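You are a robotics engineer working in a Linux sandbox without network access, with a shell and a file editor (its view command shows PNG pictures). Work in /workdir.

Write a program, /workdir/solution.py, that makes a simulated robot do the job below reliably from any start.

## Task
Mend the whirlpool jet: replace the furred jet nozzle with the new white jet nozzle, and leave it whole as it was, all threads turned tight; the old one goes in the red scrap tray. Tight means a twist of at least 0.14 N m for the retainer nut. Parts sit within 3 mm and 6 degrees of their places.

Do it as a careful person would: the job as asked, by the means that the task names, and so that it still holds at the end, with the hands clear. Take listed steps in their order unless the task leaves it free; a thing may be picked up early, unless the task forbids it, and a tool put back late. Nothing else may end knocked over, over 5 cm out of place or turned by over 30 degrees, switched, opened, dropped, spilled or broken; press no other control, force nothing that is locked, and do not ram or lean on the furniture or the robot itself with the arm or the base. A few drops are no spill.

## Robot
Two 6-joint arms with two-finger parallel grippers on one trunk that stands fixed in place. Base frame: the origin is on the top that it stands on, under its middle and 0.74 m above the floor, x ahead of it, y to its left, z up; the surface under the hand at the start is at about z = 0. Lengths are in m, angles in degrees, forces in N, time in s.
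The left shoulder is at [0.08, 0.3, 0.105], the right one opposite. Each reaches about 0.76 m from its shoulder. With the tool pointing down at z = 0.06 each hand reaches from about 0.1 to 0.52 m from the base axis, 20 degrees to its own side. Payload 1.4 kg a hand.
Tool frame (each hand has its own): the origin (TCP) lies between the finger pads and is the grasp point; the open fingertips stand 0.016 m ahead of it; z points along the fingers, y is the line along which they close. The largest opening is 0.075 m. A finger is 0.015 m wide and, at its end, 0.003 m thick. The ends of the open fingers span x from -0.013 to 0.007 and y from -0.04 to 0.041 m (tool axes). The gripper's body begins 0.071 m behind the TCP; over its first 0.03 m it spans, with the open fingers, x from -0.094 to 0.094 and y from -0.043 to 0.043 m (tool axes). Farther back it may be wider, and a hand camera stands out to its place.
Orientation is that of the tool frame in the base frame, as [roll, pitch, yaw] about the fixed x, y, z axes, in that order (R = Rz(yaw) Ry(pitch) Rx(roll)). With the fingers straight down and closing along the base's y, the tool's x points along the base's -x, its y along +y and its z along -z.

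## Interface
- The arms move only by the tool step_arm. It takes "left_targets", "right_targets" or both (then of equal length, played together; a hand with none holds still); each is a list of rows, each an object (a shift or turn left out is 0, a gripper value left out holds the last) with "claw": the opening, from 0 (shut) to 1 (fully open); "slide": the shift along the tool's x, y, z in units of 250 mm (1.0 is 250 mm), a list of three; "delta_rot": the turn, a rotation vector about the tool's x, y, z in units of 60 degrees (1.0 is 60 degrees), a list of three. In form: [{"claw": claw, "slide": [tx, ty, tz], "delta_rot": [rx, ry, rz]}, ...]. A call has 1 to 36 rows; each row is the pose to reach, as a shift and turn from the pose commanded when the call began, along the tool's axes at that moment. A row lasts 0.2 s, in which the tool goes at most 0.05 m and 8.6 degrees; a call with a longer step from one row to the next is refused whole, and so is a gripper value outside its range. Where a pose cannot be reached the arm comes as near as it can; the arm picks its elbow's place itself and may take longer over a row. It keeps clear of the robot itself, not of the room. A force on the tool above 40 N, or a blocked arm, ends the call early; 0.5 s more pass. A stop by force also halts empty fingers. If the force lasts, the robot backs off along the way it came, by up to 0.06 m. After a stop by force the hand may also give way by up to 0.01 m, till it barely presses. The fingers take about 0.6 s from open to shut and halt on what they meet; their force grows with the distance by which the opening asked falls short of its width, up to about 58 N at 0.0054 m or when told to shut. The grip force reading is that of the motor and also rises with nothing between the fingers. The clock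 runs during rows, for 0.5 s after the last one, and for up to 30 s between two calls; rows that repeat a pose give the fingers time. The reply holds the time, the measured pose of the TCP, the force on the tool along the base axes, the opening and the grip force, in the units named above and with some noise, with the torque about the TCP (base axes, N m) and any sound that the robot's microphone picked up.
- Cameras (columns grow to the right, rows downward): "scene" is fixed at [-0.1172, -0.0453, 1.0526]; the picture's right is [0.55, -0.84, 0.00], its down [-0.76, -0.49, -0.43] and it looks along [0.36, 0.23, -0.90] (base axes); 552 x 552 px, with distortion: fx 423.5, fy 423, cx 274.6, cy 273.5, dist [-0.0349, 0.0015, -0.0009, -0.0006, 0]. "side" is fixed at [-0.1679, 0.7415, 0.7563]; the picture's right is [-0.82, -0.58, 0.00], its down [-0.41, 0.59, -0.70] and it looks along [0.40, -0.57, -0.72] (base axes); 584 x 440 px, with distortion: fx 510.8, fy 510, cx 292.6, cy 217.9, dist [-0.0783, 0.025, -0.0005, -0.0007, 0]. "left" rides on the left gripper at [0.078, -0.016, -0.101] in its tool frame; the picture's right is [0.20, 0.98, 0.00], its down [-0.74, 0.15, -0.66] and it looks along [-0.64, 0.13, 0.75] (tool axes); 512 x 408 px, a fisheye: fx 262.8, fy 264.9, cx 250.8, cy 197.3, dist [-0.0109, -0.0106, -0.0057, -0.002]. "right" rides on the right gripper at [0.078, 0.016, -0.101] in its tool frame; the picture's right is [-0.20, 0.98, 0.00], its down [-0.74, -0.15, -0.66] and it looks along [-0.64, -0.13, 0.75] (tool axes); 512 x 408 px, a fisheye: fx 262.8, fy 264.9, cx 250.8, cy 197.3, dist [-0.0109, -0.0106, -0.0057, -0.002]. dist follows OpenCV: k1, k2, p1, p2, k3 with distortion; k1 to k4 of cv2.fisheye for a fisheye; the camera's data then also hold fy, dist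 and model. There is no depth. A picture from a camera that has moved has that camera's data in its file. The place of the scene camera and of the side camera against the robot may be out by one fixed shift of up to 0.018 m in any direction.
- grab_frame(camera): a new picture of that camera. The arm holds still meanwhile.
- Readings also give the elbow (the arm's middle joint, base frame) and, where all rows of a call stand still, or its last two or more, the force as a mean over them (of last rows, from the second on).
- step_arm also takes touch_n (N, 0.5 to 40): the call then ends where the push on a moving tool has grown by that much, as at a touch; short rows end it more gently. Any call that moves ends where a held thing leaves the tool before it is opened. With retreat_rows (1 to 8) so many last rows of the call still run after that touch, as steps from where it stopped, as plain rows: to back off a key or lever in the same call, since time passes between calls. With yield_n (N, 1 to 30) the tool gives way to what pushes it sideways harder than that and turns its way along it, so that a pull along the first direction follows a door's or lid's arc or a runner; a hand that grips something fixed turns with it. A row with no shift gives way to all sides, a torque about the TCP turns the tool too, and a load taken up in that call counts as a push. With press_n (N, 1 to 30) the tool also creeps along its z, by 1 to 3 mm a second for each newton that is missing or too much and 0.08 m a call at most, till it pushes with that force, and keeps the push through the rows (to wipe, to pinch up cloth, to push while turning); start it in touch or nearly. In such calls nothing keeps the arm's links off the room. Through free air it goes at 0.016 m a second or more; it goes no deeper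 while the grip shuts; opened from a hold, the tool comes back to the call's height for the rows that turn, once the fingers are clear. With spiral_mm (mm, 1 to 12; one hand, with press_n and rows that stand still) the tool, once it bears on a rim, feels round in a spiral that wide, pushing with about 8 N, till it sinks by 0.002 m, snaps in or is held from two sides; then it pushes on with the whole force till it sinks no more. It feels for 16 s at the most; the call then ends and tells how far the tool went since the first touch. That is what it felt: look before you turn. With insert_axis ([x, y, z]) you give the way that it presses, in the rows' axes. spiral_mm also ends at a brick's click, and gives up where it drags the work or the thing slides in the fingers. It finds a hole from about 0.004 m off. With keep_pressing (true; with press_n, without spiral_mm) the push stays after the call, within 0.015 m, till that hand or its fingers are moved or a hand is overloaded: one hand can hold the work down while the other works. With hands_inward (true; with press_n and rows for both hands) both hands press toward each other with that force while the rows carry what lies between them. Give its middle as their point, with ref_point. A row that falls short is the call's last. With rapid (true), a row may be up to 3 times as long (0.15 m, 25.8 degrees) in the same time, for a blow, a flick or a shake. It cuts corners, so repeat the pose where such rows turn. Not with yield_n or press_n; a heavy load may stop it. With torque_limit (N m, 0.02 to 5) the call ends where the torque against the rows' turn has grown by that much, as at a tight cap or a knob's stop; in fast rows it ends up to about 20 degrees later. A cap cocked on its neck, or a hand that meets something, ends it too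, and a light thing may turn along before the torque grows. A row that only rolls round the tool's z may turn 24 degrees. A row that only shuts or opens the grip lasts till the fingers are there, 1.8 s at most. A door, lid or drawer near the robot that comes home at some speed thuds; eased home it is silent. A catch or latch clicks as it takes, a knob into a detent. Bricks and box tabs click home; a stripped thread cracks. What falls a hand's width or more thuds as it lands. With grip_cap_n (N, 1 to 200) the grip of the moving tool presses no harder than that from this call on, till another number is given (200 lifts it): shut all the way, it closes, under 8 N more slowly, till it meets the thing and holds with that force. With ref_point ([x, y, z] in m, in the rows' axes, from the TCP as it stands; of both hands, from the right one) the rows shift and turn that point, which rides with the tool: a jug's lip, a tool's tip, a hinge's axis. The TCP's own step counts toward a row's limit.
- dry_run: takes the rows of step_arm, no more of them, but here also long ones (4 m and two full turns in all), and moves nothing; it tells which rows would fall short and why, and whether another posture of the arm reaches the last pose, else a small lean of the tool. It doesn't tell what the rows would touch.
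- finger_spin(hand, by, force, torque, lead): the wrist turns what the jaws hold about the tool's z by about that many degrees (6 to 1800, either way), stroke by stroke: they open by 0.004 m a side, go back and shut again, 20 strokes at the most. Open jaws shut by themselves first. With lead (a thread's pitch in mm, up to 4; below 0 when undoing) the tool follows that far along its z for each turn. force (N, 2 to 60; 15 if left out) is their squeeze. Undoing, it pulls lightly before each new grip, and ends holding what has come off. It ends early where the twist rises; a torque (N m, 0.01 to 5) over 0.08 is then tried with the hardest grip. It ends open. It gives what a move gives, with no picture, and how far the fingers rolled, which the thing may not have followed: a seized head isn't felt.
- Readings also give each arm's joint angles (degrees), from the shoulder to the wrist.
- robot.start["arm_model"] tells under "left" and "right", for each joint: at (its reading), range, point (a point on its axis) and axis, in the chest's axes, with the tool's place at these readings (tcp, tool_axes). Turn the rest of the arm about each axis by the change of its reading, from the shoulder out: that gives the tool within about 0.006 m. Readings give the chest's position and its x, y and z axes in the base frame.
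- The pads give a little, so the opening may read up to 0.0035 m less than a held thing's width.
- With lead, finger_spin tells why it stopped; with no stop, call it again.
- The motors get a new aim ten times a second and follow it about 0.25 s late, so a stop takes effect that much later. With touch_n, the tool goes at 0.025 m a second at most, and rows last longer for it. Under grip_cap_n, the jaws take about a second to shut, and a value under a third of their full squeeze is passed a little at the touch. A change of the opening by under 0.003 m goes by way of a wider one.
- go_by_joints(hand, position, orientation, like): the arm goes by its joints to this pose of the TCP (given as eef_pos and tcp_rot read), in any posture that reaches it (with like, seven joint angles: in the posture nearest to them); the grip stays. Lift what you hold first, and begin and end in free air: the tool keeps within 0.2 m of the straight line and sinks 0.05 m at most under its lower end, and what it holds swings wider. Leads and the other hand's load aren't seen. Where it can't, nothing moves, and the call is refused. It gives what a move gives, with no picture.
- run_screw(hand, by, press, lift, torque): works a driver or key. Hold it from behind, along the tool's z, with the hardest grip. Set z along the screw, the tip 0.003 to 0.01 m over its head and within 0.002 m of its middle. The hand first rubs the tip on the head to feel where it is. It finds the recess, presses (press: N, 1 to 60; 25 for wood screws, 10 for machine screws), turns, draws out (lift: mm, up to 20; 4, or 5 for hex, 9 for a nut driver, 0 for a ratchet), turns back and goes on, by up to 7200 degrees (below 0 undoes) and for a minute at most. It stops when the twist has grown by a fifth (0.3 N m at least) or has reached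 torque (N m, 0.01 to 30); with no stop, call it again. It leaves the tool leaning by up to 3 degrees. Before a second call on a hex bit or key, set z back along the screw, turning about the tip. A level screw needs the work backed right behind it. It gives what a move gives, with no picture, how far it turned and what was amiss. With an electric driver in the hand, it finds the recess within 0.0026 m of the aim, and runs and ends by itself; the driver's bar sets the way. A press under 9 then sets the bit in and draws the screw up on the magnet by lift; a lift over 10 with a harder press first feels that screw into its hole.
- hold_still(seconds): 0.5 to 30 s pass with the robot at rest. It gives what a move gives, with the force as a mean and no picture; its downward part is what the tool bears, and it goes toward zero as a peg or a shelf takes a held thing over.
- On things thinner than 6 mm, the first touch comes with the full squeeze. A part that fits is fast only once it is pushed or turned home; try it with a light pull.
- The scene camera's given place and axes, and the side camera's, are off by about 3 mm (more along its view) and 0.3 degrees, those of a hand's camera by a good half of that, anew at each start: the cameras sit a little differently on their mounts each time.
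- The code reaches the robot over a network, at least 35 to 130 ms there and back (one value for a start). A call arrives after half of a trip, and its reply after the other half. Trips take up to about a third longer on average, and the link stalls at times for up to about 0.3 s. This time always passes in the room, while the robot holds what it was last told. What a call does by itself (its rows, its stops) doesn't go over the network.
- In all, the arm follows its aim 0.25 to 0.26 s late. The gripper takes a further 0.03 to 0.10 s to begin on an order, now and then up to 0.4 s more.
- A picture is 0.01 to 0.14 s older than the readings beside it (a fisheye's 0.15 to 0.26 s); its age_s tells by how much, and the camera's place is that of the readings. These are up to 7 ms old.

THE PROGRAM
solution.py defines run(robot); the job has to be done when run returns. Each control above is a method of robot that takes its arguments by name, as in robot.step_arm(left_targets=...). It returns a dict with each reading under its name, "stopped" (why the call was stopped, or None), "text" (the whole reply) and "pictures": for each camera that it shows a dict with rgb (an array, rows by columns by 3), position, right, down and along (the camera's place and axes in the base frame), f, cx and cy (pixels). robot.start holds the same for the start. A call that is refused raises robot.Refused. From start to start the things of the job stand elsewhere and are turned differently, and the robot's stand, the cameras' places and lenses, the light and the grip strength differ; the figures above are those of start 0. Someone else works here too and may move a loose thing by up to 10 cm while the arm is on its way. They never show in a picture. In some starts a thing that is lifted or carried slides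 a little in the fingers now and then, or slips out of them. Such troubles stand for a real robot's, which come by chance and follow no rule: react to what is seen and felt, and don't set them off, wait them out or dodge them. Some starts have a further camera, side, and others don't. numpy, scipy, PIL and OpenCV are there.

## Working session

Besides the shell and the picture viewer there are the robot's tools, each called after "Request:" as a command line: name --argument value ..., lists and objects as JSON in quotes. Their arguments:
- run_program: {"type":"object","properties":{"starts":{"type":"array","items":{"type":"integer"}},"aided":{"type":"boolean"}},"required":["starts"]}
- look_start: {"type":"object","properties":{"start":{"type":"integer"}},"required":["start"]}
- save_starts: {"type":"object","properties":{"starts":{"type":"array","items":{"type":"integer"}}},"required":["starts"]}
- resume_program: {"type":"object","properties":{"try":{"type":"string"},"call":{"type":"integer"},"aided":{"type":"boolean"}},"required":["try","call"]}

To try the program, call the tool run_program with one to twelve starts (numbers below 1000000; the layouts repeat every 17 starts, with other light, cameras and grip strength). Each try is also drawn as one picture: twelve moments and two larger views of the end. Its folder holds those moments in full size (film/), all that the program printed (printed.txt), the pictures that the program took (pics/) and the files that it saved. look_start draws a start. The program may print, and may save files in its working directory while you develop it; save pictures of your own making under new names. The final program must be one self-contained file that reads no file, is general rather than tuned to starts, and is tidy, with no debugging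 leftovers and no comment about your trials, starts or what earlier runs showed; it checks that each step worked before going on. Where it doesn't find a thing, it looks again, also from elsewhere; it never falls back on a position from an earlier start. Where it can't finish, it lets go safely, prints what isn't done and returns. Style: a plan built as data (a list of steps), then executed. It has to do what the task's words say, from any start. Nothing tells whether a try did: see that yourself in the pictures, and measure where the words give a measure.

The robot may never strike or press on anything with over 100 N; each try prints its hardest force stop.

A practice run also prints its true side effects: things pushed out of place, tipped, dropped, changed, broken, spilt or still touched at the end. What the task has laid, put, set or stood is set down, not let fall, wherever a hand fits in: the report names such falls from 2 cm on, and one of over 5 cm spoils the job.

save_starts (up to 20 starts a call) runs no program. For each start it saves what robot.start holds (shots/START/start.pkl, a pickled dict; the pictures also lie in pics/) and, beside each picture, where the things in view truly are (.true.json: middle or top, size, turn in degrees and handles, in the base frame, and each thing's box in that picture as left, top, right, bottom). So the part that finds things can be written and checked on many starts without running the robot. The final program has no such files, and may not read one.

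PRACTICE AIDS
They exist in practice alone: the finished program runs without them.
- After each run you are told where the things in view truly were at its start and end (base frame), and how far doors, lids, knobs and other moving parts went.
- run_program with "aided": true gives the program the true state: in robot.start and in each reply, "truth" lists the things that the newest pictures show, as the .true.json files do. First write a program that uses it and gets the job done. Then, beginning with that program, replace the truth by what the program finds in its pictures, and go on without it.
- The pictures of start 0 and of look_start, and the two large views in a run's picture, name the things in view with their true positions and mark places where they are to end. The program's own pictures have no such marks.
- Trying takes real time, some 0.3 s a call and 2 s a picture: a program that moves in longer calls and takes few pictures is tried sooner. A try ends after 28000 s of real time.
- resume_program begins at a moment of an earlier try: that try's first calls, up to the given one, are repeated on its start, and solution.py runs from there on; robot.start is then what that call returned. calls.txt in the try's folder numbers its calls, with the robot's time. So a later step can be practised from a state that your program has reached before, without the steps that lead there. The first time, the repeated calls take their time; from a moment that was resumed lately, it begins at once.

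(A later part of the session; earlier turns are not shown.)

```bash
cd /workdir && wc -l src/*.py && cat src/p1_base.py src/p2_view.py
```

```text
  135 src/p1_base.py
  215 src/p2_view.py
  263 src/p3_things.py
  315 src/p4_arm.py
  321 src/p5_job.py
  595 src/p6_steps.py
 1844 total
"""Mend the whirlpool jet: swap the furred nozzle for the white one and rebuild the jet.

Lengths are in metres and angles in degrees. A pose is a 4 x 4 matrix in the base frame.
"""
import copy
import re
from contextlib import suppress
from dataclasses import dataclass
from functools import cached_property
from itertools import chain

import cv2
import numpy as np
from scipy.ndimage import map_coordinates
from scipy.optimize import least_squares
from scipy.spatial.transform import Rotation

X, Y, Z = np.eye(3)
MM = 0.001


class Trouble(Exception):
    """A step did not work out."""


# ---------------------------------------------------------------- geometry

def turn(vector):
    return cv2.Rodrigues(np.radians(np.asarray(vector, float)))[0]


def turn_of(rotation):
    return Rotation.from_matrix(rotation[:3, :3]).as_rotvec(degrees=True)


def frame(origin=(0, 0, 0), rotation=np.eye(3)):
    pose = np.eye(4)
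    pose[:3, :3], pose[:3, 3] = rotation, origin
    return pose


def inverse(pose):
    return frame(-pose[:3, :3].T @ pose[:3, 3], pose[:3, :3].T)


def apply(pose, points):
    return np.asarray(points) @ pose[:3, :3].T + pose[:3, 3]


def shifted(pose, shift):
    return frame(pose[:3, 3] + shift, pose[:3, :3])


def difference(pose, other):
    """Shift (mm) and turn (degrees) that lead from one pose to the other."""
    return np.r_[(other[:3, 3] - pose[:3, 3]) / MM, turn_of(other[:3, :3] @ pose[:3, :3].T)]


def length(vector):
    return np.linalg.norm(vector, axis=-1)


def unit(vector):
    return vector / (length(vector)[..., None] + 1e-12)


def angle_between(a, b):
    return np.degrees(np.arccos(np.clip(unit(a) @ unit(b), -1, 1)))


def heading(vector):
    return np.degrees(np.arctan2(vector[1], vector[0]))


def wrapped(angle, period=360):
    return (angle + period / 2) % period - period / 2


def ramp(values, zero, one):
    return np.clip((values - zero) / (one - zero), 0, 1)


def aligning(a, b):
    """The smallest rotation that takes direction a to direction b."""
    axis = np.cross(a, b)
    return turn(unit(axis if length(axis) > 1e-9 else np.cross(a, [0.6, 0.8, 0])) * angle_between(a, b))


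def downward(yaw):
    """Tool orientation with the fingers straight down and the wrist toward the given heading."""
    return turn(yaw * Z) @ np.diag([-1.0, 1.0, -1.0])


def span(reach, step):
    count = int(round(reach / step))
    return np.arange(-count, count + 1) * step


def grid(*axes):
    return np.stack(np.meshgrid(*axes, indexing='ij'), -1).reshape(-1, len(axes))


def batches(rows, size):
    """The rows in even pieces of at most that size."""
    return np.array_split(rows, max(1, -(-len(rows) // size)))


def patch(middle, reach, step):
    """Level places round a point."""
    offsets = grid(span(reach, step), span(reach, step), [0.0])
    return middle + offsets[length(offsets) <= reach + 1e-9]


def circle(radius, height, count):
    """Points and tangents of a level circle."""
    angles = np.linspace(0, 2 * np.pi, count, endpoint=False)
    out = np.c_[np.cos(angles), np.sin(angles), np.zeros(count)]
    return radius * out + height * Z, np.cross(Z, out)


def polyline(corners, step):
    """Points and tangents along straight edges, short of their corners."""
    pieces = []
    for a, b in zip(corners[:-1], corners[1:]):
        count = max(1, int(length(b - a) / step))
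        pieces.append((a + np.outer((np.arange(count) + 0.5) / count, b - a), np.tile(unit(b - a), (count, 1))))
    return joined(pieces)


def joined(pieces):
    return tuple(np.vstack(column) for column in zip(*pieces))


def rectangle(half, height):
    return np.array([[sx * half[0], sy * half[1], height] for sx, sy in [(-1, -1), (1, -1), (1, 1), (-1, 1), (-1, -1)]])


# ---------------------------------------------------------------- pictures

TABLE_BRIGHTNESS = 160
WOOD = np.array([207, 162, 111])
NEAR_TABLE = grid(np.arange(0, 0.34, 3 * MM), np.arange(-0.4, 0.45, 3 * MM), [0.0])


def red_over_blue(rgb):
    return (rgb[..., 0] - rgb[..., 2]) / (rgb.sum(-1) + 30)


class View:
    """A picture with its camera's pose, its colour maps and a mask of what can be trusted in it."""

    DIRECTIONS = 12
    BATCH = 2000            # places that are tried at once

    def __init__(self, picture, pose=None):
        self.lens = picture
        rgb = cv2.GaussianBlur(np.asarray(picture['rgb'], np.float32), (0, 0), 0.8)
        self.pose = self.given_pose(picture) if pose is None else pose
        self.clear = np.zeros(rgb.shape[:2], np.uint8)
        self.clear[3:-3, 3:-3] = 1
        if picture.get('model') == 'fisheye':
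            rows, columns = np.indices(self.clear.shape)
            self.clear[np.hypot(columns - picture['cx'], rows - picture['cy']) > 0.93 * picture['f']] = 0
        table = self.table_colour(rgb)
        exposure = TABLE_BRIGHTNESS / float(table.mean())
        self.smooth, self.table_warmth = exposure * rgb, float(red_over_blue(exposure * table))
        self.burnt = rgb[..., 0] > 250
        self.maps = {}

    @staticmethod
    def given_pose(picture):
        axes = np.array([picture['right'], picture['down'], picture['along']]).T
        return frame(picture['position'], Rotation.from_matrix(axes).as_matrix())

    def copy(self):
        """The same picture with a mask of its own."""
        other = copy.copy(self)
        other.clear = self.clear.copy()
        return other

    @property
    def eye(self):
        return self.pose[:3, 3]

    def project(self, points):
        x, y, z = np.moveaxis(apply(inverse(self.pose), points), -1, 0)
        lens, k = self.lens, self.lens.get('dist', np.zeros(5))
        if lens.get('model') == 'fisheye':
            radius = np.hypot(x, y) + 1e-12
            angle = np.arctan2(radius, z)
            square = np.minimum(angle, 1.2) ** 2
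            gain = angle * (1 + square * (k[0] + square * (k[1] + square * (k[2] + square * k[3])))) / radius
            u, v = x * gain, y * gain
        else:
            a, b = x / np.maximum(z, 1e-3), y / np.maximum(z, 1e-3)
            square = np.minimum(a * a + b * b, 1.5)
            gain = 1 + square * (k[0] + square * (k[1] + square * k[4]))
            u = a * gain + 2 * k[2] * a * b + k[3] * (square + 2 * a * a)
            v = b * gain + 2 * k[3] * a * b + k[2] * (square + 2 * b * b)
        return np.stack([lens['f'] * u + lens['cx'], lens.get('fy', lens['f']) * v + lens['cy']], -1)

    def cells(self, pixels):
        rows, columns = self.clear.shape
        return (np.clip(np.rint(pixels[..., 1]), 0, rows - 1).astype(int),
                np.clip(np.rint(pixels[..., 0]), 0, columns - 1).astype(int))

    def sees(self, points):
        return self.clear[self.cells(self.project(points))] > 0

    def overlooks(self, points, slant=1.3):
        """Does the camera look down on these points steeply enough?"""
        return length((points - self.eye)[..., :2]) < slant * self.eye[2]

    def shows(self, part, places):
        """Would a part that stands at these places show well?"""
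        return self.overlooks(places) & (self.sees(places[..., None, :] + part.hull).mean(-1) > 0.8)

    def hide(self, points, margin=3):
        """Mask the convex outline of these points."""
        hull = cv2.convexHull(np.clip(self.project(points), -5000, 5000).astype(np.int32))
        cv2.fillPoly(self.clear, [hull], 0)
        cv2.polylines(self.clear, [hull], True, 0, 2 * margin + 1)

    def mean(self, image, points, least=0.0):
        """Mean of a map over the visible ones among the points; 0 where too few are visible."""
        if points.ndim > 2 and len(points) > self.BATCH:
            return np.concatenate([self.mean(image, some, least) for some in batches(points, self.BATCH)])
        cells = self.cells(self.project(points))
        seen = self.clear[cells]
        return (image[cells] * seen).sum(-1) / np.maximum(seen.sum(-1), 1) * (seen.mean(-1) >= least)

    def table_colour(self, rgb):
        """The colour that the bare table near the robot has in this picture."""
        places = NEAR_TABLE[self.overlooks(NEAR_TABLE) & self.sees(NEAR_TABLE)]
        colours = rgb[self.cells(self.project(places))]
        wooden = (abs(red_over_blue(colours) - red_over_blue(WOOD)) < 0.095) & (colours[:, 0] > 140)
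        return np.median(colours[wooden], axis=0) if wooden.sum() > 200 else WOOD

    @cached_property
    def warmth(self):
        """Bare wood is at 1 and colourless things are near 0."""
        return red_over_blue(self.smooth) / self.table_warmth

    @cached_property
    def brightness(self):
        return self.smooth.mean(-1) / TABLE_BRIGHTNESS

    @cached_property
    def grey(self):
        return ramp(self.warmth, 0.8, 0.5)

    @cached_property
    def pale(self):
        return self.grey * ramp(self.brightness, 0.4, 0.62)

    @cached_property
    def white(self):
        return ramp(self.warmth, 1.05, 0.75) * ramp(self.brightness, 0.55, 0.8)

    @cached_property
    def red(self):
        red, green, blue = np.moveaxis(self.smooth, -1, 0)
        return ramp((red - green - 1.5 * abs(green - blue)) / (red + green + 20), 0.1, 0.18)

    @cached_property
    def brown(self):
        return ramp(self.warmth, 1.25, 1.5) * (1 - self.red)

    @cached_property
    def wood(self):
        """Glare makes the table brighter and less warm in like measure."""
        return ramp(self.warmth * self.brightness, 0.55, 0.7) * ramp(self.warmth, 1.9, 1.7) * ramp(self.brightness, 0.6, 0.75)

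    @cached_property
    def foreign(self):
        return 1 - self.wood

    def channels(self, kind):
        red, green, blue = np.moveaxis(self.smooth, -1, 0)
        return {'plate': [blue - 0.75 * red], 'any': [(red + green + blue) / 3, red - blue]}[kind]

    def edge_map(self, kind, slack):
        """For each direction, from 0 to 255: is there an edge within so many pixels? In shadow a fainter one counts."""
        if (kind, slack) not in self.maps:
            slopes = [np.gradient(channel) for channel in self.channels(kind)]
            total = np.sqrt(sum(down ** 2 + right ** 2 for down, right in slopes))
            faint = 6 * np.clip(cv2.GaussianBlur(self.brightness, (0, 0), 5), 0.2, 1) ** 0.6
            disc = cv2.getStructuringElement(cv2.MORPH_ELLIPSE, (2 * slack + 1,) * 2)
            layers = []
            for angle in np.arange(self.DIRECTIONS) * np.pi / self.DIRECTIONS:
                across = np.sqrt(sum((right * np.cos(angle) + down * np.sin(angle)) ** 2 for down, right in slopes))
                layer = (across / (total + 1e-3)) ** 10 * total ** 2 / (total ** 2 + faint ** 2)
                layers.append(cv2.GaussianBlur(cv2.dilate(layer.astype(np.float32), disc), (0, 0), 0.6 * slack + 0.3))
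            self.maps[kind, slack] = np.rint(255 * np.array(layers)).astype(np.uint8)
        return self.maps[kind, slack]

    def normals(self, points, tangents):
        pixels = self.project(points)
        along = unit(self.project(points + 1e-4 * tangents) - pixels)
        return pixels, np.stack([along[..., 1], -along[..., 0]], -1)

    def edge_scores(self, points, tangents, shifts, kind='any', slack=1, unseen=0.3):
        """How well an outline meets the picture's edges under each of the shifts."""
        normals = self.normals(points, tangents)[1]
        layers = np.rint(np.arctan2(normals[:, 1], normals[:, 0]) / np.pi * self.DIRECTIONS).astype(int) % self.DIRECTIONS
        scores = []
        for some in batches(shifts, self.BATCH // 4):
            cells = self.cells(self.project(points + some[:, None]))
            scores.append(np.where(self.clear[cells], self.edge_map(kind, slack)[(layers, *cells)] / 255, unseen).mean(-1))
        return np.concatenate(scores)

    def nearest_edges(self, points, tangents, reach, kind):
        """For each outline point: the edge next to it, the direction across, and how distinct it is."""
        pixels, normals = self.normals(points, tangents)
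        steps = span(reach + 0.5, 0.125)
        probes = pixels[:, None] + normals[:, None] * steps[:, None]
        slope = np.sqrt(sum(
            (8 * np.gradient(map_coordinates(channel, [probes[..., 1], probes[..., 0]], mode='nearest'), axis=1)) ** 2
            for channel in self.channels(kind)))
        peak = (slope >= np.roll(slope, 1, 1)) & (slope >= np.roll(slope, -1, 1)) & (abs(steps) <= reach)
        best = np.argmax(peak * slope * np.exp(-0.5 * (steps / reach) ** 2), axis=1)
        each = np.arange(len(points))
        strength = (peak * slope)[each, best]
        return probes[each, best], normals, strength ** 2 / (strength ** 2 + 16)

    def fit(self, outline, pose, spread, kind='any', reaches=(4, 3, 2, 1.5)):
        """Fit a body's pose to the edges of the picture.

        outline(eye) gives the body's visible edges in its own frame; spread tells how far the pose may be off
        along (mm) and about (degrees) the body's axes. Returns the pose and the share of its edges that were met.
        """
        def moved(change):
            return pose @ frame(change[:3] * MM, turn(change[3:]))

        def misses(change):
            off = np.sum((self.project(apply(moved(change), points)) - found) * normals, 1)
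            return np.r_[off * np.sqrt(weights / (1 + (off / (0.25 * reach)) ** 2)), 0.7 * change / spread]

        change = np.zeros(6)
        for reach in reaches:
            now = moved(change)
            points, tangents = outline(apply(inverse(now), self.eye))
            seen = self.sees(apply(now, points))
            if seen.sum() < max(8, 0.3 * len(seen)):
                return pose, 0.0
            points, tangents = points[seen], tangents[seen]
            found, normals, weights = self.nearest_edges(apply(now, points), tangents @ now[:3, :3].T, reach, kind)
            change = least_squares(misses, change, method='lm', xtol=1e-4, ftol=1e-4).x
        off = np.sum((self.project(apply(moved(change), points)) - found) * normals, 1)
        return moved(change), float(np.mean(weights * (abs(off) < 0.7)))
```

```bash
cd /workdir && cat src/p3_things.py
```

```text
# ---------------------------------------------------------------- the things of the job

@dataclass(frozen=True)
class Part:
    """A round part. Its frame has the origin in the middle of its foot and z along its axis."""
    name: str
    walls: tuple        # (radius, from, to) of its cylinders
    rims: tuple         # (radius, height) of its sharp circular edges
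    ball: tuple         # (radius, height) of its ball, if it has one
    face: tuple         # (radius, height) of a circle that shows its colour
    colour: str         # the colour map in which it stands out
    grasp: float        # height over its foot at which the pads hold it
    width: float        # across the place where it is held
    opening: float      # of the fingers on the way to it
    squeeze: float      # N
    seat: float         # height of its foot over the plate when it is in place
    parallax: float     # held over the jet, it is so much nearer to the hand's camera than it shows

    @property
    def height(self):
        return max(top for _, _, top in self.walls)

    @property
    def radius(self):
        return max([wall[0] for wall in self.walls] + list(self.ball[:1]))

    def contains(self, points, margin=0.0):
        radius, z = length(points[..., :2]), points[..., 2]
        inside = np.zeros(z.shape, bool)
        for wall, low, high in self.walls:
            inside |= (radius < wall + margin) & (z > low - margin) & (z < high + margin)
        if self.ball:
            inside |= (np.hypot(radius, z - self.ball[1]) < self.ball[0] + margin) & (z > -margin)
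        return inside

    def outline(self, eye):
        """Points and tangents of the edges that show from the eye."""
        pieces = [circle(radius, height, int(radius / (0.45 * MM)) + 8) for radius, height in self.rims]
        for radius, low, high in self.walls:
            if length(eye[:2]) > 1.5 * radius:
                for side in (-1, 1):
                    edge = radius * turn((heading(eye) + side * np.degrees(np.arccos(radius / length(eye[:2])))) * Z) @ X
                    pieces.append(polyline(np.array([edge + low * Z, edge + high * Z]), 3 * MM))
        if self.ball:
            radius, middle = self.ball[0], self.ball[1] * Z
            ahead = radius ** 2 / length(eye - middle)
            points, tangents = circle(np.sqrt(radius ** 2 - ahead ** 2), ahead, 44)
            facing = frame(middle, aligning(Z, eye - middle))
            pieces.append((apply(facing, points), tangents @ facing[:3, :3].T))
        points, tangents = joined(pieces)
        rays = points[:, None] + unit(eye - points)[:, None] * np.arange(1, 45)[:, None] * 1.5 * MM
        shown = ~self.contains(rays, -0.3 * MM).any(1) & (points[:, 2] > -1e-6)
        return points[shown], tangents[shown]

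    @cached_property
    def hull(self):
        rings = [(radius, z) for radius, low, high in self.walls for z in (low, high)]
        if self.ball:
            radius, middle = self.ball
            rings += [(np.sqrt(radius ** 2 - (z - middle) ** 2), z) for z in np.linspace(0, middle + 0.8 * radius, 6)]
        return np.vstack([circle(radius, z, 24)[0] for radius, z in rings])

    def tipped(self, angle):
        """Its pose on a level floor when it is tipped about y by this angle."""
        rotation = turn(angle * Y)
        return frame(-(self.hull @ rotation[2]).min() * Z, rotation)

    @property
    def stances(self):
        """The poses in which it can rest on a level floor."""
        lying = [frame(rotation=turn(yaw * Z)) @ self.tipped(LYING) for yaw in range(0, 360, 15)]
        return [frame(), *lying] if self.ball else [frame()]


def millimetres(*rows):
    return tuple(tuple(value * MM for value in row) for row in rows)


def nozzle(name, colour):
    return Part(name, walls=millimetres((7.7, 19.5, 36)), rims=millimetres((7.7, 36), (4.5, 36)), ball=(13 * MM, 9 * MM),
                face=(8 * MM, 12 * MM), colour=colour, grasp=30 * MM, width=14 * MM, opening=32 * MM, squeeze=20,
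                seat=9 * MM, parallax=0.6 * MM)


RING = Part('trim ring', walls=millimetres((28.3, 3.2, 34), (31.8, 0, 3.2)),
            rims=millimetres((28.3, 34), (12.1, 34), (31.8, 0)), ball=(), face=(20 * MM, 34 * MM), colour='foreign',
            grasp=16 * MM, width=55.7 * MM, opening=75 * MM, squeeze=30, seat=0.0, parallax=0.0)
NUT = Part('retainer nut', walls=millimetres((24.25, 0, 20.4)), rims=millimetres((24.25, 20.4), (10.7, 20.4), (24.25, 0)),
           ball=(), face=(17 * MM, 20 * MM), colour='grey', grasp=10.5 * MM, width=47.5 * MM, opening=68 * MM, squeeze=30,
           seat=8 * MM, parallax=0.8 * MM)
FURRED = nozzle('furred nozzle', 'brown')
WHITE = nozzle('white nozzle', 'white')
LYING = 102             # a nozzle that lies on its side is tipped by so much

PLATE_HALF, PLATE_TOP, PLATE_THICKNESS = np.array([50, 55.9]) * MM, 56 * MM, 3.5 * MM
BOARD_HALF, BOARD_TOP = np.array([51, 77]) * MM, 12 * MM
BOSS_RADIUS, BOSS_HEIGHT = 19.5 * MM, 19 * MM
TRAY_HALF, TRAY_RIM, TRAY_FLOOR = np.array([42.5, 60]) * MM, 26 * MM, 4 * MM


def lies(pose):
    return pose[2, 2] < 0.5


def plate_outline(eye):
    """The plate's border: of a side that faces the eye, the lower edge shows."""
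    corners, pieces = rectangle(PLATE_HALF, 0), []
    for a, b in zip(corners[:-1], corners[1:]):
        facing = np.cross(b - a, Z) @ (eye - a) > 0
        pieces.append(polyline(np.array([a, b]) - facing * PLATE_THICKNESS * Z, 3.5 * MM))
    return joined(pieces)


@dataclass
class Block:
    """An upright prism on the table that the hand has to keep clear of."""
    pose: np.ndarray
    half: np.ndarray
    top: float
    rounding: float = 0.0

    @classmethod
    def round(cls, place, radius, top):
        return cls(frame(place), np.array([radius, radius]), top, radius)

    def distance(self, points):
        beyond = abs(apply(inverse(self.pose), points)[..., :2]) - self.half + self.rounding
        aside = length(np.maximum(beyond, 0)) + np.minimum(beyond.max(-1), 0) - self.rounding
        over = points[..., 2] - self.top
        return np.hypot(np.maximum(aside, 0), np.maximum(over, 0)) + np.minimum(np.maximum(aside, over), 0)

    @property
    def hull(self):
        rim = circle(self.rounding, 0, 20)[0] if self.rounding else polyline(rectangle(self.half, 0), 5 * MM)[0]
        foot = apply(self.pose, rim) * [1, 1, 0]
        return np.vstack([foot, foot + self.top * Z])


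class Table:
    """Where the table is bare and where something unknown stands on it, by the vote of several pictures."""

    CELL = 4 * MM
    XS, YS = np.arange(-0.1, 0.7, CELL), np.arange(-0.8, 0.8, CELL)

    def __init__(self, views, side=np.inf):
        points = grid(self.XS, self.YS, [0.0]).reshape(len(self.XS), len(self.YS), 3)
        self.seen, self.bare = np.zeros((2, *points.shape[:2]))
        for view in views:
            cells = view.cells(view.project(points))
            visible = (view.clear[cells] > 0) & view.overlooks(points, 1.5) & (view.wood[cells] >= 0.9 * view.burnt[cells])
            self.seen += visible
            self.bare += visible * view.wood[cells]
        unknown = self.without_specks(self.bare < 0.45 * self.seen) | (points[..., 1] / side > 1)
        unknown |= ~self.without_specks(~unknown, 7)
        self.to_unknown = self.distances(unknown)
        self.to_doubtful = self.distances(unknown | self.without_specks(self.seen == 0))
        self.to_beyond = self.distances(self.without_specks(unknown, 23))

    @staticmethod
    def without_specks(mask, size=5):
        disc = cv2.getStructuringElement(cv2.MORPH_ELLIPSE, (size, size))
        return cv2.morphologyEx(mask.astype(np.uint8), cv2.MORPH_OPEN, disc) > 0

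    def distances(self, mask):
        outside, inside = (cv2.distanceTransform(side.astype(np.uint8), cv2.DIST_L2, 5) for side in (~mask, mask))
        return np.minimum((outside - inside) * self.CELL, 1.0)

    def read(self, field, points):
        cells = (points[..., :2] - [self.XS[0], self.YS[0]]) / self.CELL
        return map_coordinates(field, np.moveaxis(cells, -1, 0), order=1, mode='nearest')

    def distance(self, points):
        """To what is unknown, which is taken to be the taller the wider it is."""
        aside, over = self.read(self.to_unknown, points), points[..., 2] - 50 * MM
        return np.maximum(aside, np.minimum(over, (over + 3 * (aside + 20 * MM)) / 3.2))


# ---------------------------------------------------------------- finding things in pictures

def best_of(fits):
    return max(fits, key=lambda fit: fit[1])


def peaks(places, scores, least):
    """The three best places that are well apart, as far as they score this much."""
    found = []
    while len(found) < 3 and scores.max(initial=0) > least:
        found.append(places[scores.argmax()])
        scores = scores * (length(places - found[-1]) > 25 * MM)
    return found


def find_rectangle(view, image, half, height, places):
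    """The level rectangle that the colour map fills best, and a score up to 1."""
    places = places * [1, 1, 0] + height * Z
    rough = (view.mean(image, places[:, None] + circle(0.85 * min(half), 0, 16)[0], 0.3)
             - view.mean(image, places[:, None] + circle(1.15 * length(half), 0, 16)[0]))
    places = places[np.argsort(-rough)[:300]]
    inner, outer = (polyline(rectangle(half + margin, 0), 12 * MM)[0] for margin in (-7 * MM, 7 * MM))
    yaws = np.arange(-90, 90, 5)
    scores = np.array([view.mean(image, places[:, None] + inner @ turn(yaw * Z).T, 0.5)
                       * view.mean(1 - image, places[:, None] + outer @ turn(yaw * Z).T, 0.5) for yaw in yaws])
    rows, columns = np.nonzero(scores >= scores.max() - 0.02)
    near = length(places[columns] - places[scores.max(0).argmax()]) < 20 * MM
    yaw = np.degrees(np.angle(np.exp(2j * np.radians(yaws[rows[near]])).mean())) / 2
    pose = frame(places[columns[near]].mean(0), turn(yaw * Z))
    return pose, scores.max() * np.sqrt(view.sees(apply(pose, outer)).mean())


def find_side(views, base):
    """The y of the table's side beyond an arm's base: the one straight edge on which pictures from several places agree."""
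    line = polyline(np.array([0 * X, 0.38 * X]) + 1.5 * base[1] * Y, 5 * MM)
    ys = np.sign(base[1]) * np.arange(abs(base[1]) + 30 * MM, 0.8, 2 * MM)
    scores = sum(view.edge_scores(*line, (ys[:, None] - 1.5 * base[1]) * Y, unseen=0.2) - 0.2 for view in views)
    return ys[scores.argmax() if scores.max() > 0.15 else -1]


def in_tray(view, place):
    """Does red show all round this place?"""
    return view.mean(view.red, place + circle(24 * MM, 0, 24)[0], 0.25) > 0.7


def fit_plate(view, guess, tilt=3.0):
    """The plate's pose near a good guess, which may be tilted by about so much, and the share of its border that was met."""
    shifts = grid(span(8 * MM, MM), span(8 * MM, MM), span(6 * MM, 3 * MM))
    points, tangents = plate_outline(apply(inverse(guess), view.eye))
    scores = view.edge_scores(apply(guess, points), tangents @ guess[:3, :3].T, shifts, 'plate', 2)
    return view.fit(plate_outline, shifted(guess, shifts[scores.argmax()]), np.array([6, 6, 6, tilt, tilt, 3]), 'plate',
                    (7, 5, 3, 2, 1.5))


def find_plate(view, near):
    """The same from a poor guess; the plate is almost square, so both ways round are tried."""
    rough, _ = find_rectangle(view, view.pale, PLATE_HALF, PLATE_TOP, patch(near, 60 * MM, 3 * MM))
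    fits = [fit_plate(view, rough @ frame(rotation=turn(yaw * Z))) for yaw in (0, 90)]
    return best_of(fit_plate(view, pose) for pose, _ in fits)


def fit_part(view, part, guess, reach, spread):
    """The part's pose within reach (along its own axes) of a guess, and the share of its edges that were met."""
    shifts = grid(*[span(extent, MM) for extent in reach]) @ guess[:3, :3].T
    points, tangents = part.outline(apply(inverse(guess), view.eye))
    scores = view.edge_scores(apply(guess, points), tangents @ guess[:3, :3].T, shifts)
    scores -= 0.02 * length(shifts) / length(np.array(reach))
    return view.fit(part.outline, shifted(guess, shifts[scores.argmax()]), np.array([*spread, 0.01]))


def part_scores(view, part, rotation, places, slack=1):
    """For each place of its foot, from 0 to 1: does the part stand there, turned like this?"""
    colour = view.mean(getattr(view, part.colour), places[:, None] + circle(*part.face, 10)[0] @ rotation.T, 0.5)
    scores = np.zeros(len(places))
    colour = ramp(colour, 0.2, 0.7)
    likely = np.flatnonzero(colour > 0.3)
    tiles = np.floor(places[likely, :2] / (0.2 * view.eye[2])) @ [1, 1000]
    for tile in np.unique(tiles):
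        some = likely[tiles == tile]
        pose = frame(places[some].mean(0), rotation)
        points, tangents = part.outline(apply(inverse(pose), view.eye))
        scores[some] = view.edge_scores(points @ rotation.T, tangents @ rotation.T, places[some], slack=slack)
    return scores * colour
```

```bash
cd /workdir && cat src/p4_arm.py
```

```text
# ---------------------------------------------------------------- the arm

FINGER = millimetres((15.5, -6.5, 7, 3), (-8, -25, 8, 6.5), (-40, -66, 11, 22), (-62, -86, 11, 26))  # z, x, x, thickness
FINGER_EDGE = np.array(millimetres((7, 6.3, -7.7), (7, 2.3, 14.8), (6, 0, 15), (-6.2, 0, 14.5), (-28, 0, -15)))
PALM = millimetres((-94, 11), (-45, 45), (-100, -66))
WRIST = millimetres((-89, 1), (-45, 45), (-240, -100))
BALL = np.vstack([circle(1, 0, 12)[0], circle(0.7, 0.7, 6)[0], circle(0.7, -0.7, 6)[0], Z, -Z])
PAD = 10 * MM           # the pads hold a part this far ahead of the TCP
FULL_OPENING = 75 * MM
OUT_OF_REACH = 'the arm cannot reach there'


def finger_pieces(opening):
    """The convex pieces of both fingers, as points on their surface."""
    pieces = []
    for side in (-1, 1):
        for near, far in zip(FINGER[:-1], FINGER[1:]):
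            pieces.append(np.array([[x, side * (opening / 2 + y), z]
                                    for z, back, front, thickness in np.linspace(near, far, 5)
                                    for x in np.linspace(back, front, 4) for y in (0, thickness)]))
    return pieces


def finger_outline(opening):
    return joined([polyline((FINGER_EDGE + opening / 2 * Y) * [1, side, 1], 1.5 * MM) for side in (-1, 1)])


def box_points(box):
    return grid(*[np.linspace(low, high, 5) for low, high in box])


class Chain:
    """Kinematics of the six joints of one arm."""

    JOINTS = [0, 1, 3, 4, 5, 6]

    def __init__(self, start, hand):
        model, chest = start['arm_model'][hand], np.array(start['chest position'])
        self.home, self.limits, self.points, self.axes = (
            np.array(model[key], float)[self.JOINTS] for key in ('at', 'range', 'point', 'axis'))
        self.points, self.axes = self.points + chest, unit(self.axes)
        self.tool = frame(model['tcp'] + chest, Rotation.from_matrix(np.array(model['tool_axes']).T).as_matrix())
        self.base = self.points[0] * [1, 1, 0]

    def links(self, joints):
        """The tool's pose, and a point and the direction of each joint's axis."""
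        pose, points, axes = np.eye(4), [], []
        for point, axis, angle in zip(self.points, self.axes, joints - self.home):
            points.append(apply(pose, point))
            axes.append(pose[:3, :3] @ axis)
            rotation = turn(axis * angle)
            pose = pose @ frame(point - rotation @ point, rotation)
        return pose @ self.tool, np.array(points), np.array(axes)

    def pose(self, joints):
        return self.links(joints)[0]

    def corrected(self, offsets, lift):
        """The chain with its joints so far off their readings; where it starts, the tool's place is read rightly."""
        other = copy.copy(self)
        other.home = self.home - offsets
        shift = self.tool[:3, 3] + lift * Z - other.pose(self.home)[:3, 3]
        other.points, other.tool, other.base = self.points + shift, shifted(self.tool, shift), self.base + shift * [1, 1, 0]
        return other

    def solve(self, goal, near=None):
        if near is None:
            near = self.home.copy()
            near[0] += self.axes[0, 2] * wrapped(heading(goal[:3, 3] - self.base) - heading(self.tool[:3, 3] - self.base))
        joints = np.array(near, float)
        for _ in range(50):
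            pose, points, axes = self.links(joints)
            jacobian = np.r_[np.cross(axes, pose[:3, 3] - points).T, axes.T]
            miss = difference(pose, goal) * np.repeat([MM, np.pi / 180], 3)
            step = np.degrees(np.linalg.solve(jacobian.T @ jacobian + 1e-6 * np.eye(6), jacobian.T @ miss))
            joints += step / max(1, abs(step).max() / 20)
            if abs(step).max() < 1e-3:
                break
        return joints


class Arm:
    """One arm: its moves, with the joints' friction and the errors of their readings allowed for."""

    FRICTION = np.array([0.18, 0.8, 0.88, 0.38, 0.6, 0.6])     # by about so much a joint stays short of its aim
    SLOWNESS = np.array([0, 0, 0, 0.8, 0.8, 0.8])               # by so many rows the wrist trails the other joints
    FINEST = np.array([0.09, 0.15, 0.08, 0.3, 0.35, 0.6])        # smaller corrections of a joint are not tried
    REST = 4                                                    # rows that the joints need to come to rest
    HELD_UP = 5.0                                               # a joint that stays so far short has met something
    MOST_ROWS = 24

    def __init__(self, robot, hand):
        self.robot, self.hand = robot, hand
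        self.chain = Chain(robot.start, hand)   # as the robot reckons it
        self.actual = self.chain                # as the hand's camera shows it
        self.base = self.chain.base
        self.joints = self.chain.home
        self.friction, self.sag = self.FRICTION.copy(), np.zeros(6)
        self.margin = 2.5                       # that the joints keep from their stops
        self.sounds = []
        self.read(robot.start)
        self.aim = self.joints.copy()
        self.opening = FULL_OPENING
        self.mount = self.given_mount = inverse(self.pose) @ View.given_pose(robot.start['pictures'][hand])

    def read(self, reply):
        self.reply = reply
        rotation = Rotation.from_euler('xyz', reply[self.hand + '_tcp_rot'], degrees=True).as_matrix()
        self.joints = self.chain.solve(frame(reply[self.hand + '_eef_pos'], rotation), self.joints)
        self.width = reply[self.hand + '_grip_width']
        self.sounds += [reply['heard']] if reply.get('heard') else []

    @property
    def pose(self):
        return self.actual.pose(self.joints)

    @property
    def twist(self):
        return self.reply[self.hand + '_torque'][2]

    def bearing(self, place):
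        return heading(place - self.actual.base)

    def leeway(self, joints):
        """How far the joints are from the nearest of their stops."""
        low, high = self.chain.limits.T
        return np.minimum(joints - low, high - joints).min()

    def within_reach(self, pose):
        joints = self.actual.solve(pose)
        return self.leeway(joints) > self.margin and abs(difference(self.actual.pose(joints), pose)).max() < 0.5

    def eased(self, pose):
        """The pose, leaned as far as it takes to keep the wrist off its stop."""
        for _ in range(6):
            joints = self.actual.solve(pose)
            excess = joints[3] - (self.chain.limits[3, 1] - self.margin - 0.5)
            if excess < 0.1:
                break
            axis = self.actual.links(joints)[2][3]
            pose = frame(pose[:3, 3], turn(-0.7 * excess * axis) @ pose[:3, :3])
        return pose

    def rows(self, path):
        """A path of the joints as rows for the robot; the turns run on past half a turn."""
        back, rows, last = inverse(self.chain.pose(self.aim)), [], np.zeros(3)
        for joints in path:
            step = back @ self.chain.pose(joints)
            ways = np.array([turn_of(step), turn_of(step) - 360 * unit(turn_of(step))])
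            last = ways[length(ways - last).argmin()]
            rows.append({'claw': self.opening / FULL_OPENING, 'slide': (step[:3, 3] / 0.25).tolist(),
                         'delta_rot': (last / 60).tolist()})
        return rows

    def rehearse(self, path):
        """What the robot says of this path of the joints, without moving."""
        return self.robot.dry_run(**{self.hand + '_targets': self.rows(path)})['text']

    def heed(self, report):
        """Where a joint's aim has met its stop after all, keep further off the stops from now on."""
        if 'at its end' in report:
            self.margin = min(self.margin + 1.5, 9)

    def keeps_off_itself(self, *poses):
        """Can the arm go from each of these poses to the next without meeting the robot?"""
        stations = [self.actual.solve(pose) for pose in poses]
        path = [stations[0]] + [joints for a, b in zip(stations[:-1], stations[1:]) for joints in np.linspace(a, b, 7)[1:]]
        lead_in = np.linspace(self.aim, stations[0], 5)[1:-1]
        short = re.search(r'fall short: row ([\d, ]+)', self.rehearse([*lead_in, *path]))
        return not short or max(map(int, re.findall(r'\d+', short[1]))) <= len(lead_in)

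    def can_take(self, pose, rise, margin):
        """Can the tool take this pose, coming down from so far above, and stray from it toward the robot by a margin?"""
        above = self.eased(shifted(pose, rise * Z))
        astray = [shifted(pose, margin * (unit((middle - pose[:3, 3]) * [1, 1, 0]) - Z)) for middle in (0, self.base)]
        return self.within_reach(pose) and self.within_reach(above) and self.keeps_off_itself(above, pose, *astray)

    def play(self, path, **options):
        """Aim the joints along a path. Returns why the robot stopped early, if it did."""
        fine = [self.aim]
        for joints in path:
            step = difference(self.chain.pose(fine[-1]), self.chain.pose(joints))
            fine += list(np.linspace(fine[-1], joints, 2 + int(max(length(step[:3]) / 45, length(step[3:]) / 8.2)))[1:])
        for piece in batches(fine[1:], self.MOST_ROWS):
            self.read(self.robot.step_arm(**{self.hand + '_targets': self.rows(piece)}, **options))
            stopped = self.reply['stopped'] or ('out of reach' in self.reply['text'] and OUT_OF_REACH)
            if stopped:
                self.heed(self.reply['text'])
                self.aim = self.joints.copy()
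                return stopped
            self.aim = piece[-1]
        return None

    def follow(self, path, free=True, **options):
        """Take the joints along a path, each aimed ahead by what holds it back; slowly where the robot itself is close."""
        if self.leeway(path[-1]) < 0:
            return OUT_OF_REACH
        before, (low, high) = self.joints, self.chain.limits.T
        for slowdown, ahead in ((1, True), (4, True), (4, False)):
            steps = np.repeat(np.diff([before, *path], axis=0), slowdown, axis=0) / slowdown
            sides = np.sign(steps) * (abs(steps) * len(steps) > self.FINEST)
            aims = before + np.cumsum(steps, axis=0) + ahead * (sides * self.friction + self.sag)
            aims = np.clip([*(aims + ahead * steps * self.SLOWNESS), aims[-1]], low + self.margin - 1, high - self.margin + 1)
            report = self.rehearse(aims[np.linspace(0, len(steps), min(len(aims), 36)).astype(int)])
            if 'fall short' not in report:
                break
            self.heed(report)
        else:
            return OUT_OF_REACH
        stopped = self.play([*aims, *[aims[-1]] * (self.REST - 1)], **options)
        if free and not stopped:
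            if abs(self.aim - self.joints)[:5].max() > self.HELD_UP:
                self.relax()
                return 'the arm has met something'
            if ahead:
                self.learn_friction(sides[-1], (self.joints - before) * sides[-1])
        return stopped

    def learn_friction(self, sides, ways):
        """Joints that have moved freely show how far they stay short of their aims."""
        error = (self.aim - self.joints - sides * self.friction - self.sag) * (sides != 0)
        astray = (abs(error) > 0.7) & (ways > 0.2)
        slight = np.clip(error, -0.4, 0.4) * (~astray & (ways < 3))
        sag = self.sag + 0.25 * slight
        self.sag = np.clip(sag, -0.8, 0.8)
        self.aim = self.aim - error * astray - (sag - self.sag)
        self.friction = np.clip(self.friction + 0.12 * slight * sides, 0.5 * self.FRICTION, 1.6 * self.FRICTION)

    def through(self, poses, **options):
        """Take the tool through these poses. A wrist joint that would hardly move stays, and the others make up for it."""
        path = [self.joints]
        for pose in poses:
            path.append(self.actual.solve(pose, path[-1]))
        drift = np.array(path[1:]) - self.joints
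        idle = (abs(drift).max(0) < self.FINEST) & (np.arange(6) >= 3)
        levers = self.levers()
        drift[:, :3] += np.linalg.solve(levers[:, :3], levers[:, idle] @ drift[:, idle].T).T
        return self.follow(self.joints + drift * ~idle, **options)

    def levers(self):
        """How far the tool goes for one degree of each joint."""
        pose, points, axes = self.actual.links(self.joints)
        return np.radians(np.cross(axes, pose[:3, 3] - points).T)

    def line(self, goal, pace=25 * MM, **options):
        """Go straight to a pose, by pace in each row."""
        now = self.pose
        way = difference(now, goal)
        count = 1 + int(max(length(way[:3]) * MM / pace, length(way[3:]) / 7))
        return self.through([frame(now[:3, 3] + share * way[:3] * MM, turn(share * way[3:]) @ now[:3, :3])
                             for share in np.arange(1, count + 1) / count], **options)

    def swing(self, goal, pace):
        """Go to a pose with all joints turning evenly."""
        target, way = self.actual.solve(goal), difference(self.pose, goal)
        count = 1 + int(max(length(way[:3]) * MM / pace, abs(target - self.joints).max() / 7, length(way[3:]) / 7))
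        return self.follow(np.linspace(self.joints, target, count + 1)[1:])

    def settle(self, goal, tolerance, tries=3):
        """Correct the tool's pose till it is that close to the goal; its height counts less."""
        for _ in range(tries):
            miss = difference(self.pose, goal)
            if length(miss[:3] * [1, 1, 0.5]) * MM < tolerance and length(miss[3:5]) < 0.8:
                break
            self.through([goal])

    def relax(self):
        """Stop pushing on what the hand touches."""
        self.play([self.joints + self.sag] * 2)

    def set_fingers(self, opening, rows=3, **options):
        self.opening = opening
        self.play([self.aim] * rows, **options)

    def surface(self, opening):
        """Points on the hand, in the tool's frame."""
        camera = self.mount[:3, 3] + box_points([(-16 * MM, 16 * MM)] * 3)[::4]
        stalk = np.linspace(self.mount[:3, 3], [0, 0, -0.11], 5)
        return np.vstack([*finger_pieces(opening), box_points(PALM), box_points(WRIST), camera, stalk])

    def motor(self, pose):
        """Points on the wrist's motor, which stands out from the hand away from the arm's base."""
        wrist = apply(pose, np.mean(WRIST, axis=1))
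        outward = unit((wrist - self.base) * [1, 1, 0])
        return np.vstack([wrist + reach * outward + 35 * MM * BALL for reach in (55 * MM, 100 * MM)])

    def look(self):
        """A picture of the hand's camera, with the hand masked."""
        picture = self.robot.grab_frame(camera=self.hand)['pictures'][self.hand]
        self.joints = self.chain.solve(View.given_pose(picture) @ inverse(self.given_mount), self.joints)
        view, pose = View(picture, self.pose @ self.mount), self.pose
        for piece in [*finger_pieces(self.width), box_points(PALM), box_points(WRIST)]:
            view.hide(apply(pose, piece), 4)
        return view

    def hide_in(self, view):
        """Mask this arm in a picture of a fixed camera."""
        pose, points, _ = self.chain.links(self.chain.solve(self.pose, self.joints))
        knuckles = [self.base, *points[1:4], apply(pose, np.mean(WRIST, axis=1))]
        for a, b in zip(knuckles[:-1], knuckles[1:]):
            view.hide(np.vstack([a + 45 * MM * BALL, b + 45 * MM * BALL]), 1)
        view.hide(apply(pose, self.surface(self.width)), 2)
        view.hide(self.motor(pose), 1)

    def find_fingers(self, view):
        """How far the fingers show from where the camera's mount puts them, in the tool's frame; None if unclear."""
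        bare = View(view.lens)
        bare.pose = self.mount
        outline = finger_outline(FULL_OPENING)
        shifts = grid(span(5 * MM, 0.5 * MM), span(5 * MM, 0.5 * MM), span(4 * MM, MM))
        rough = frame(shifts[bare.edge_scores(*outline, shifts).argmax()])
        pose, share = bare.fit(lambda eye: outline, rough, np.array([2, 2, 2, 0.2, 0.2, 0.2]))
        return pose[:3, 3] if share > 0.7 else None
```

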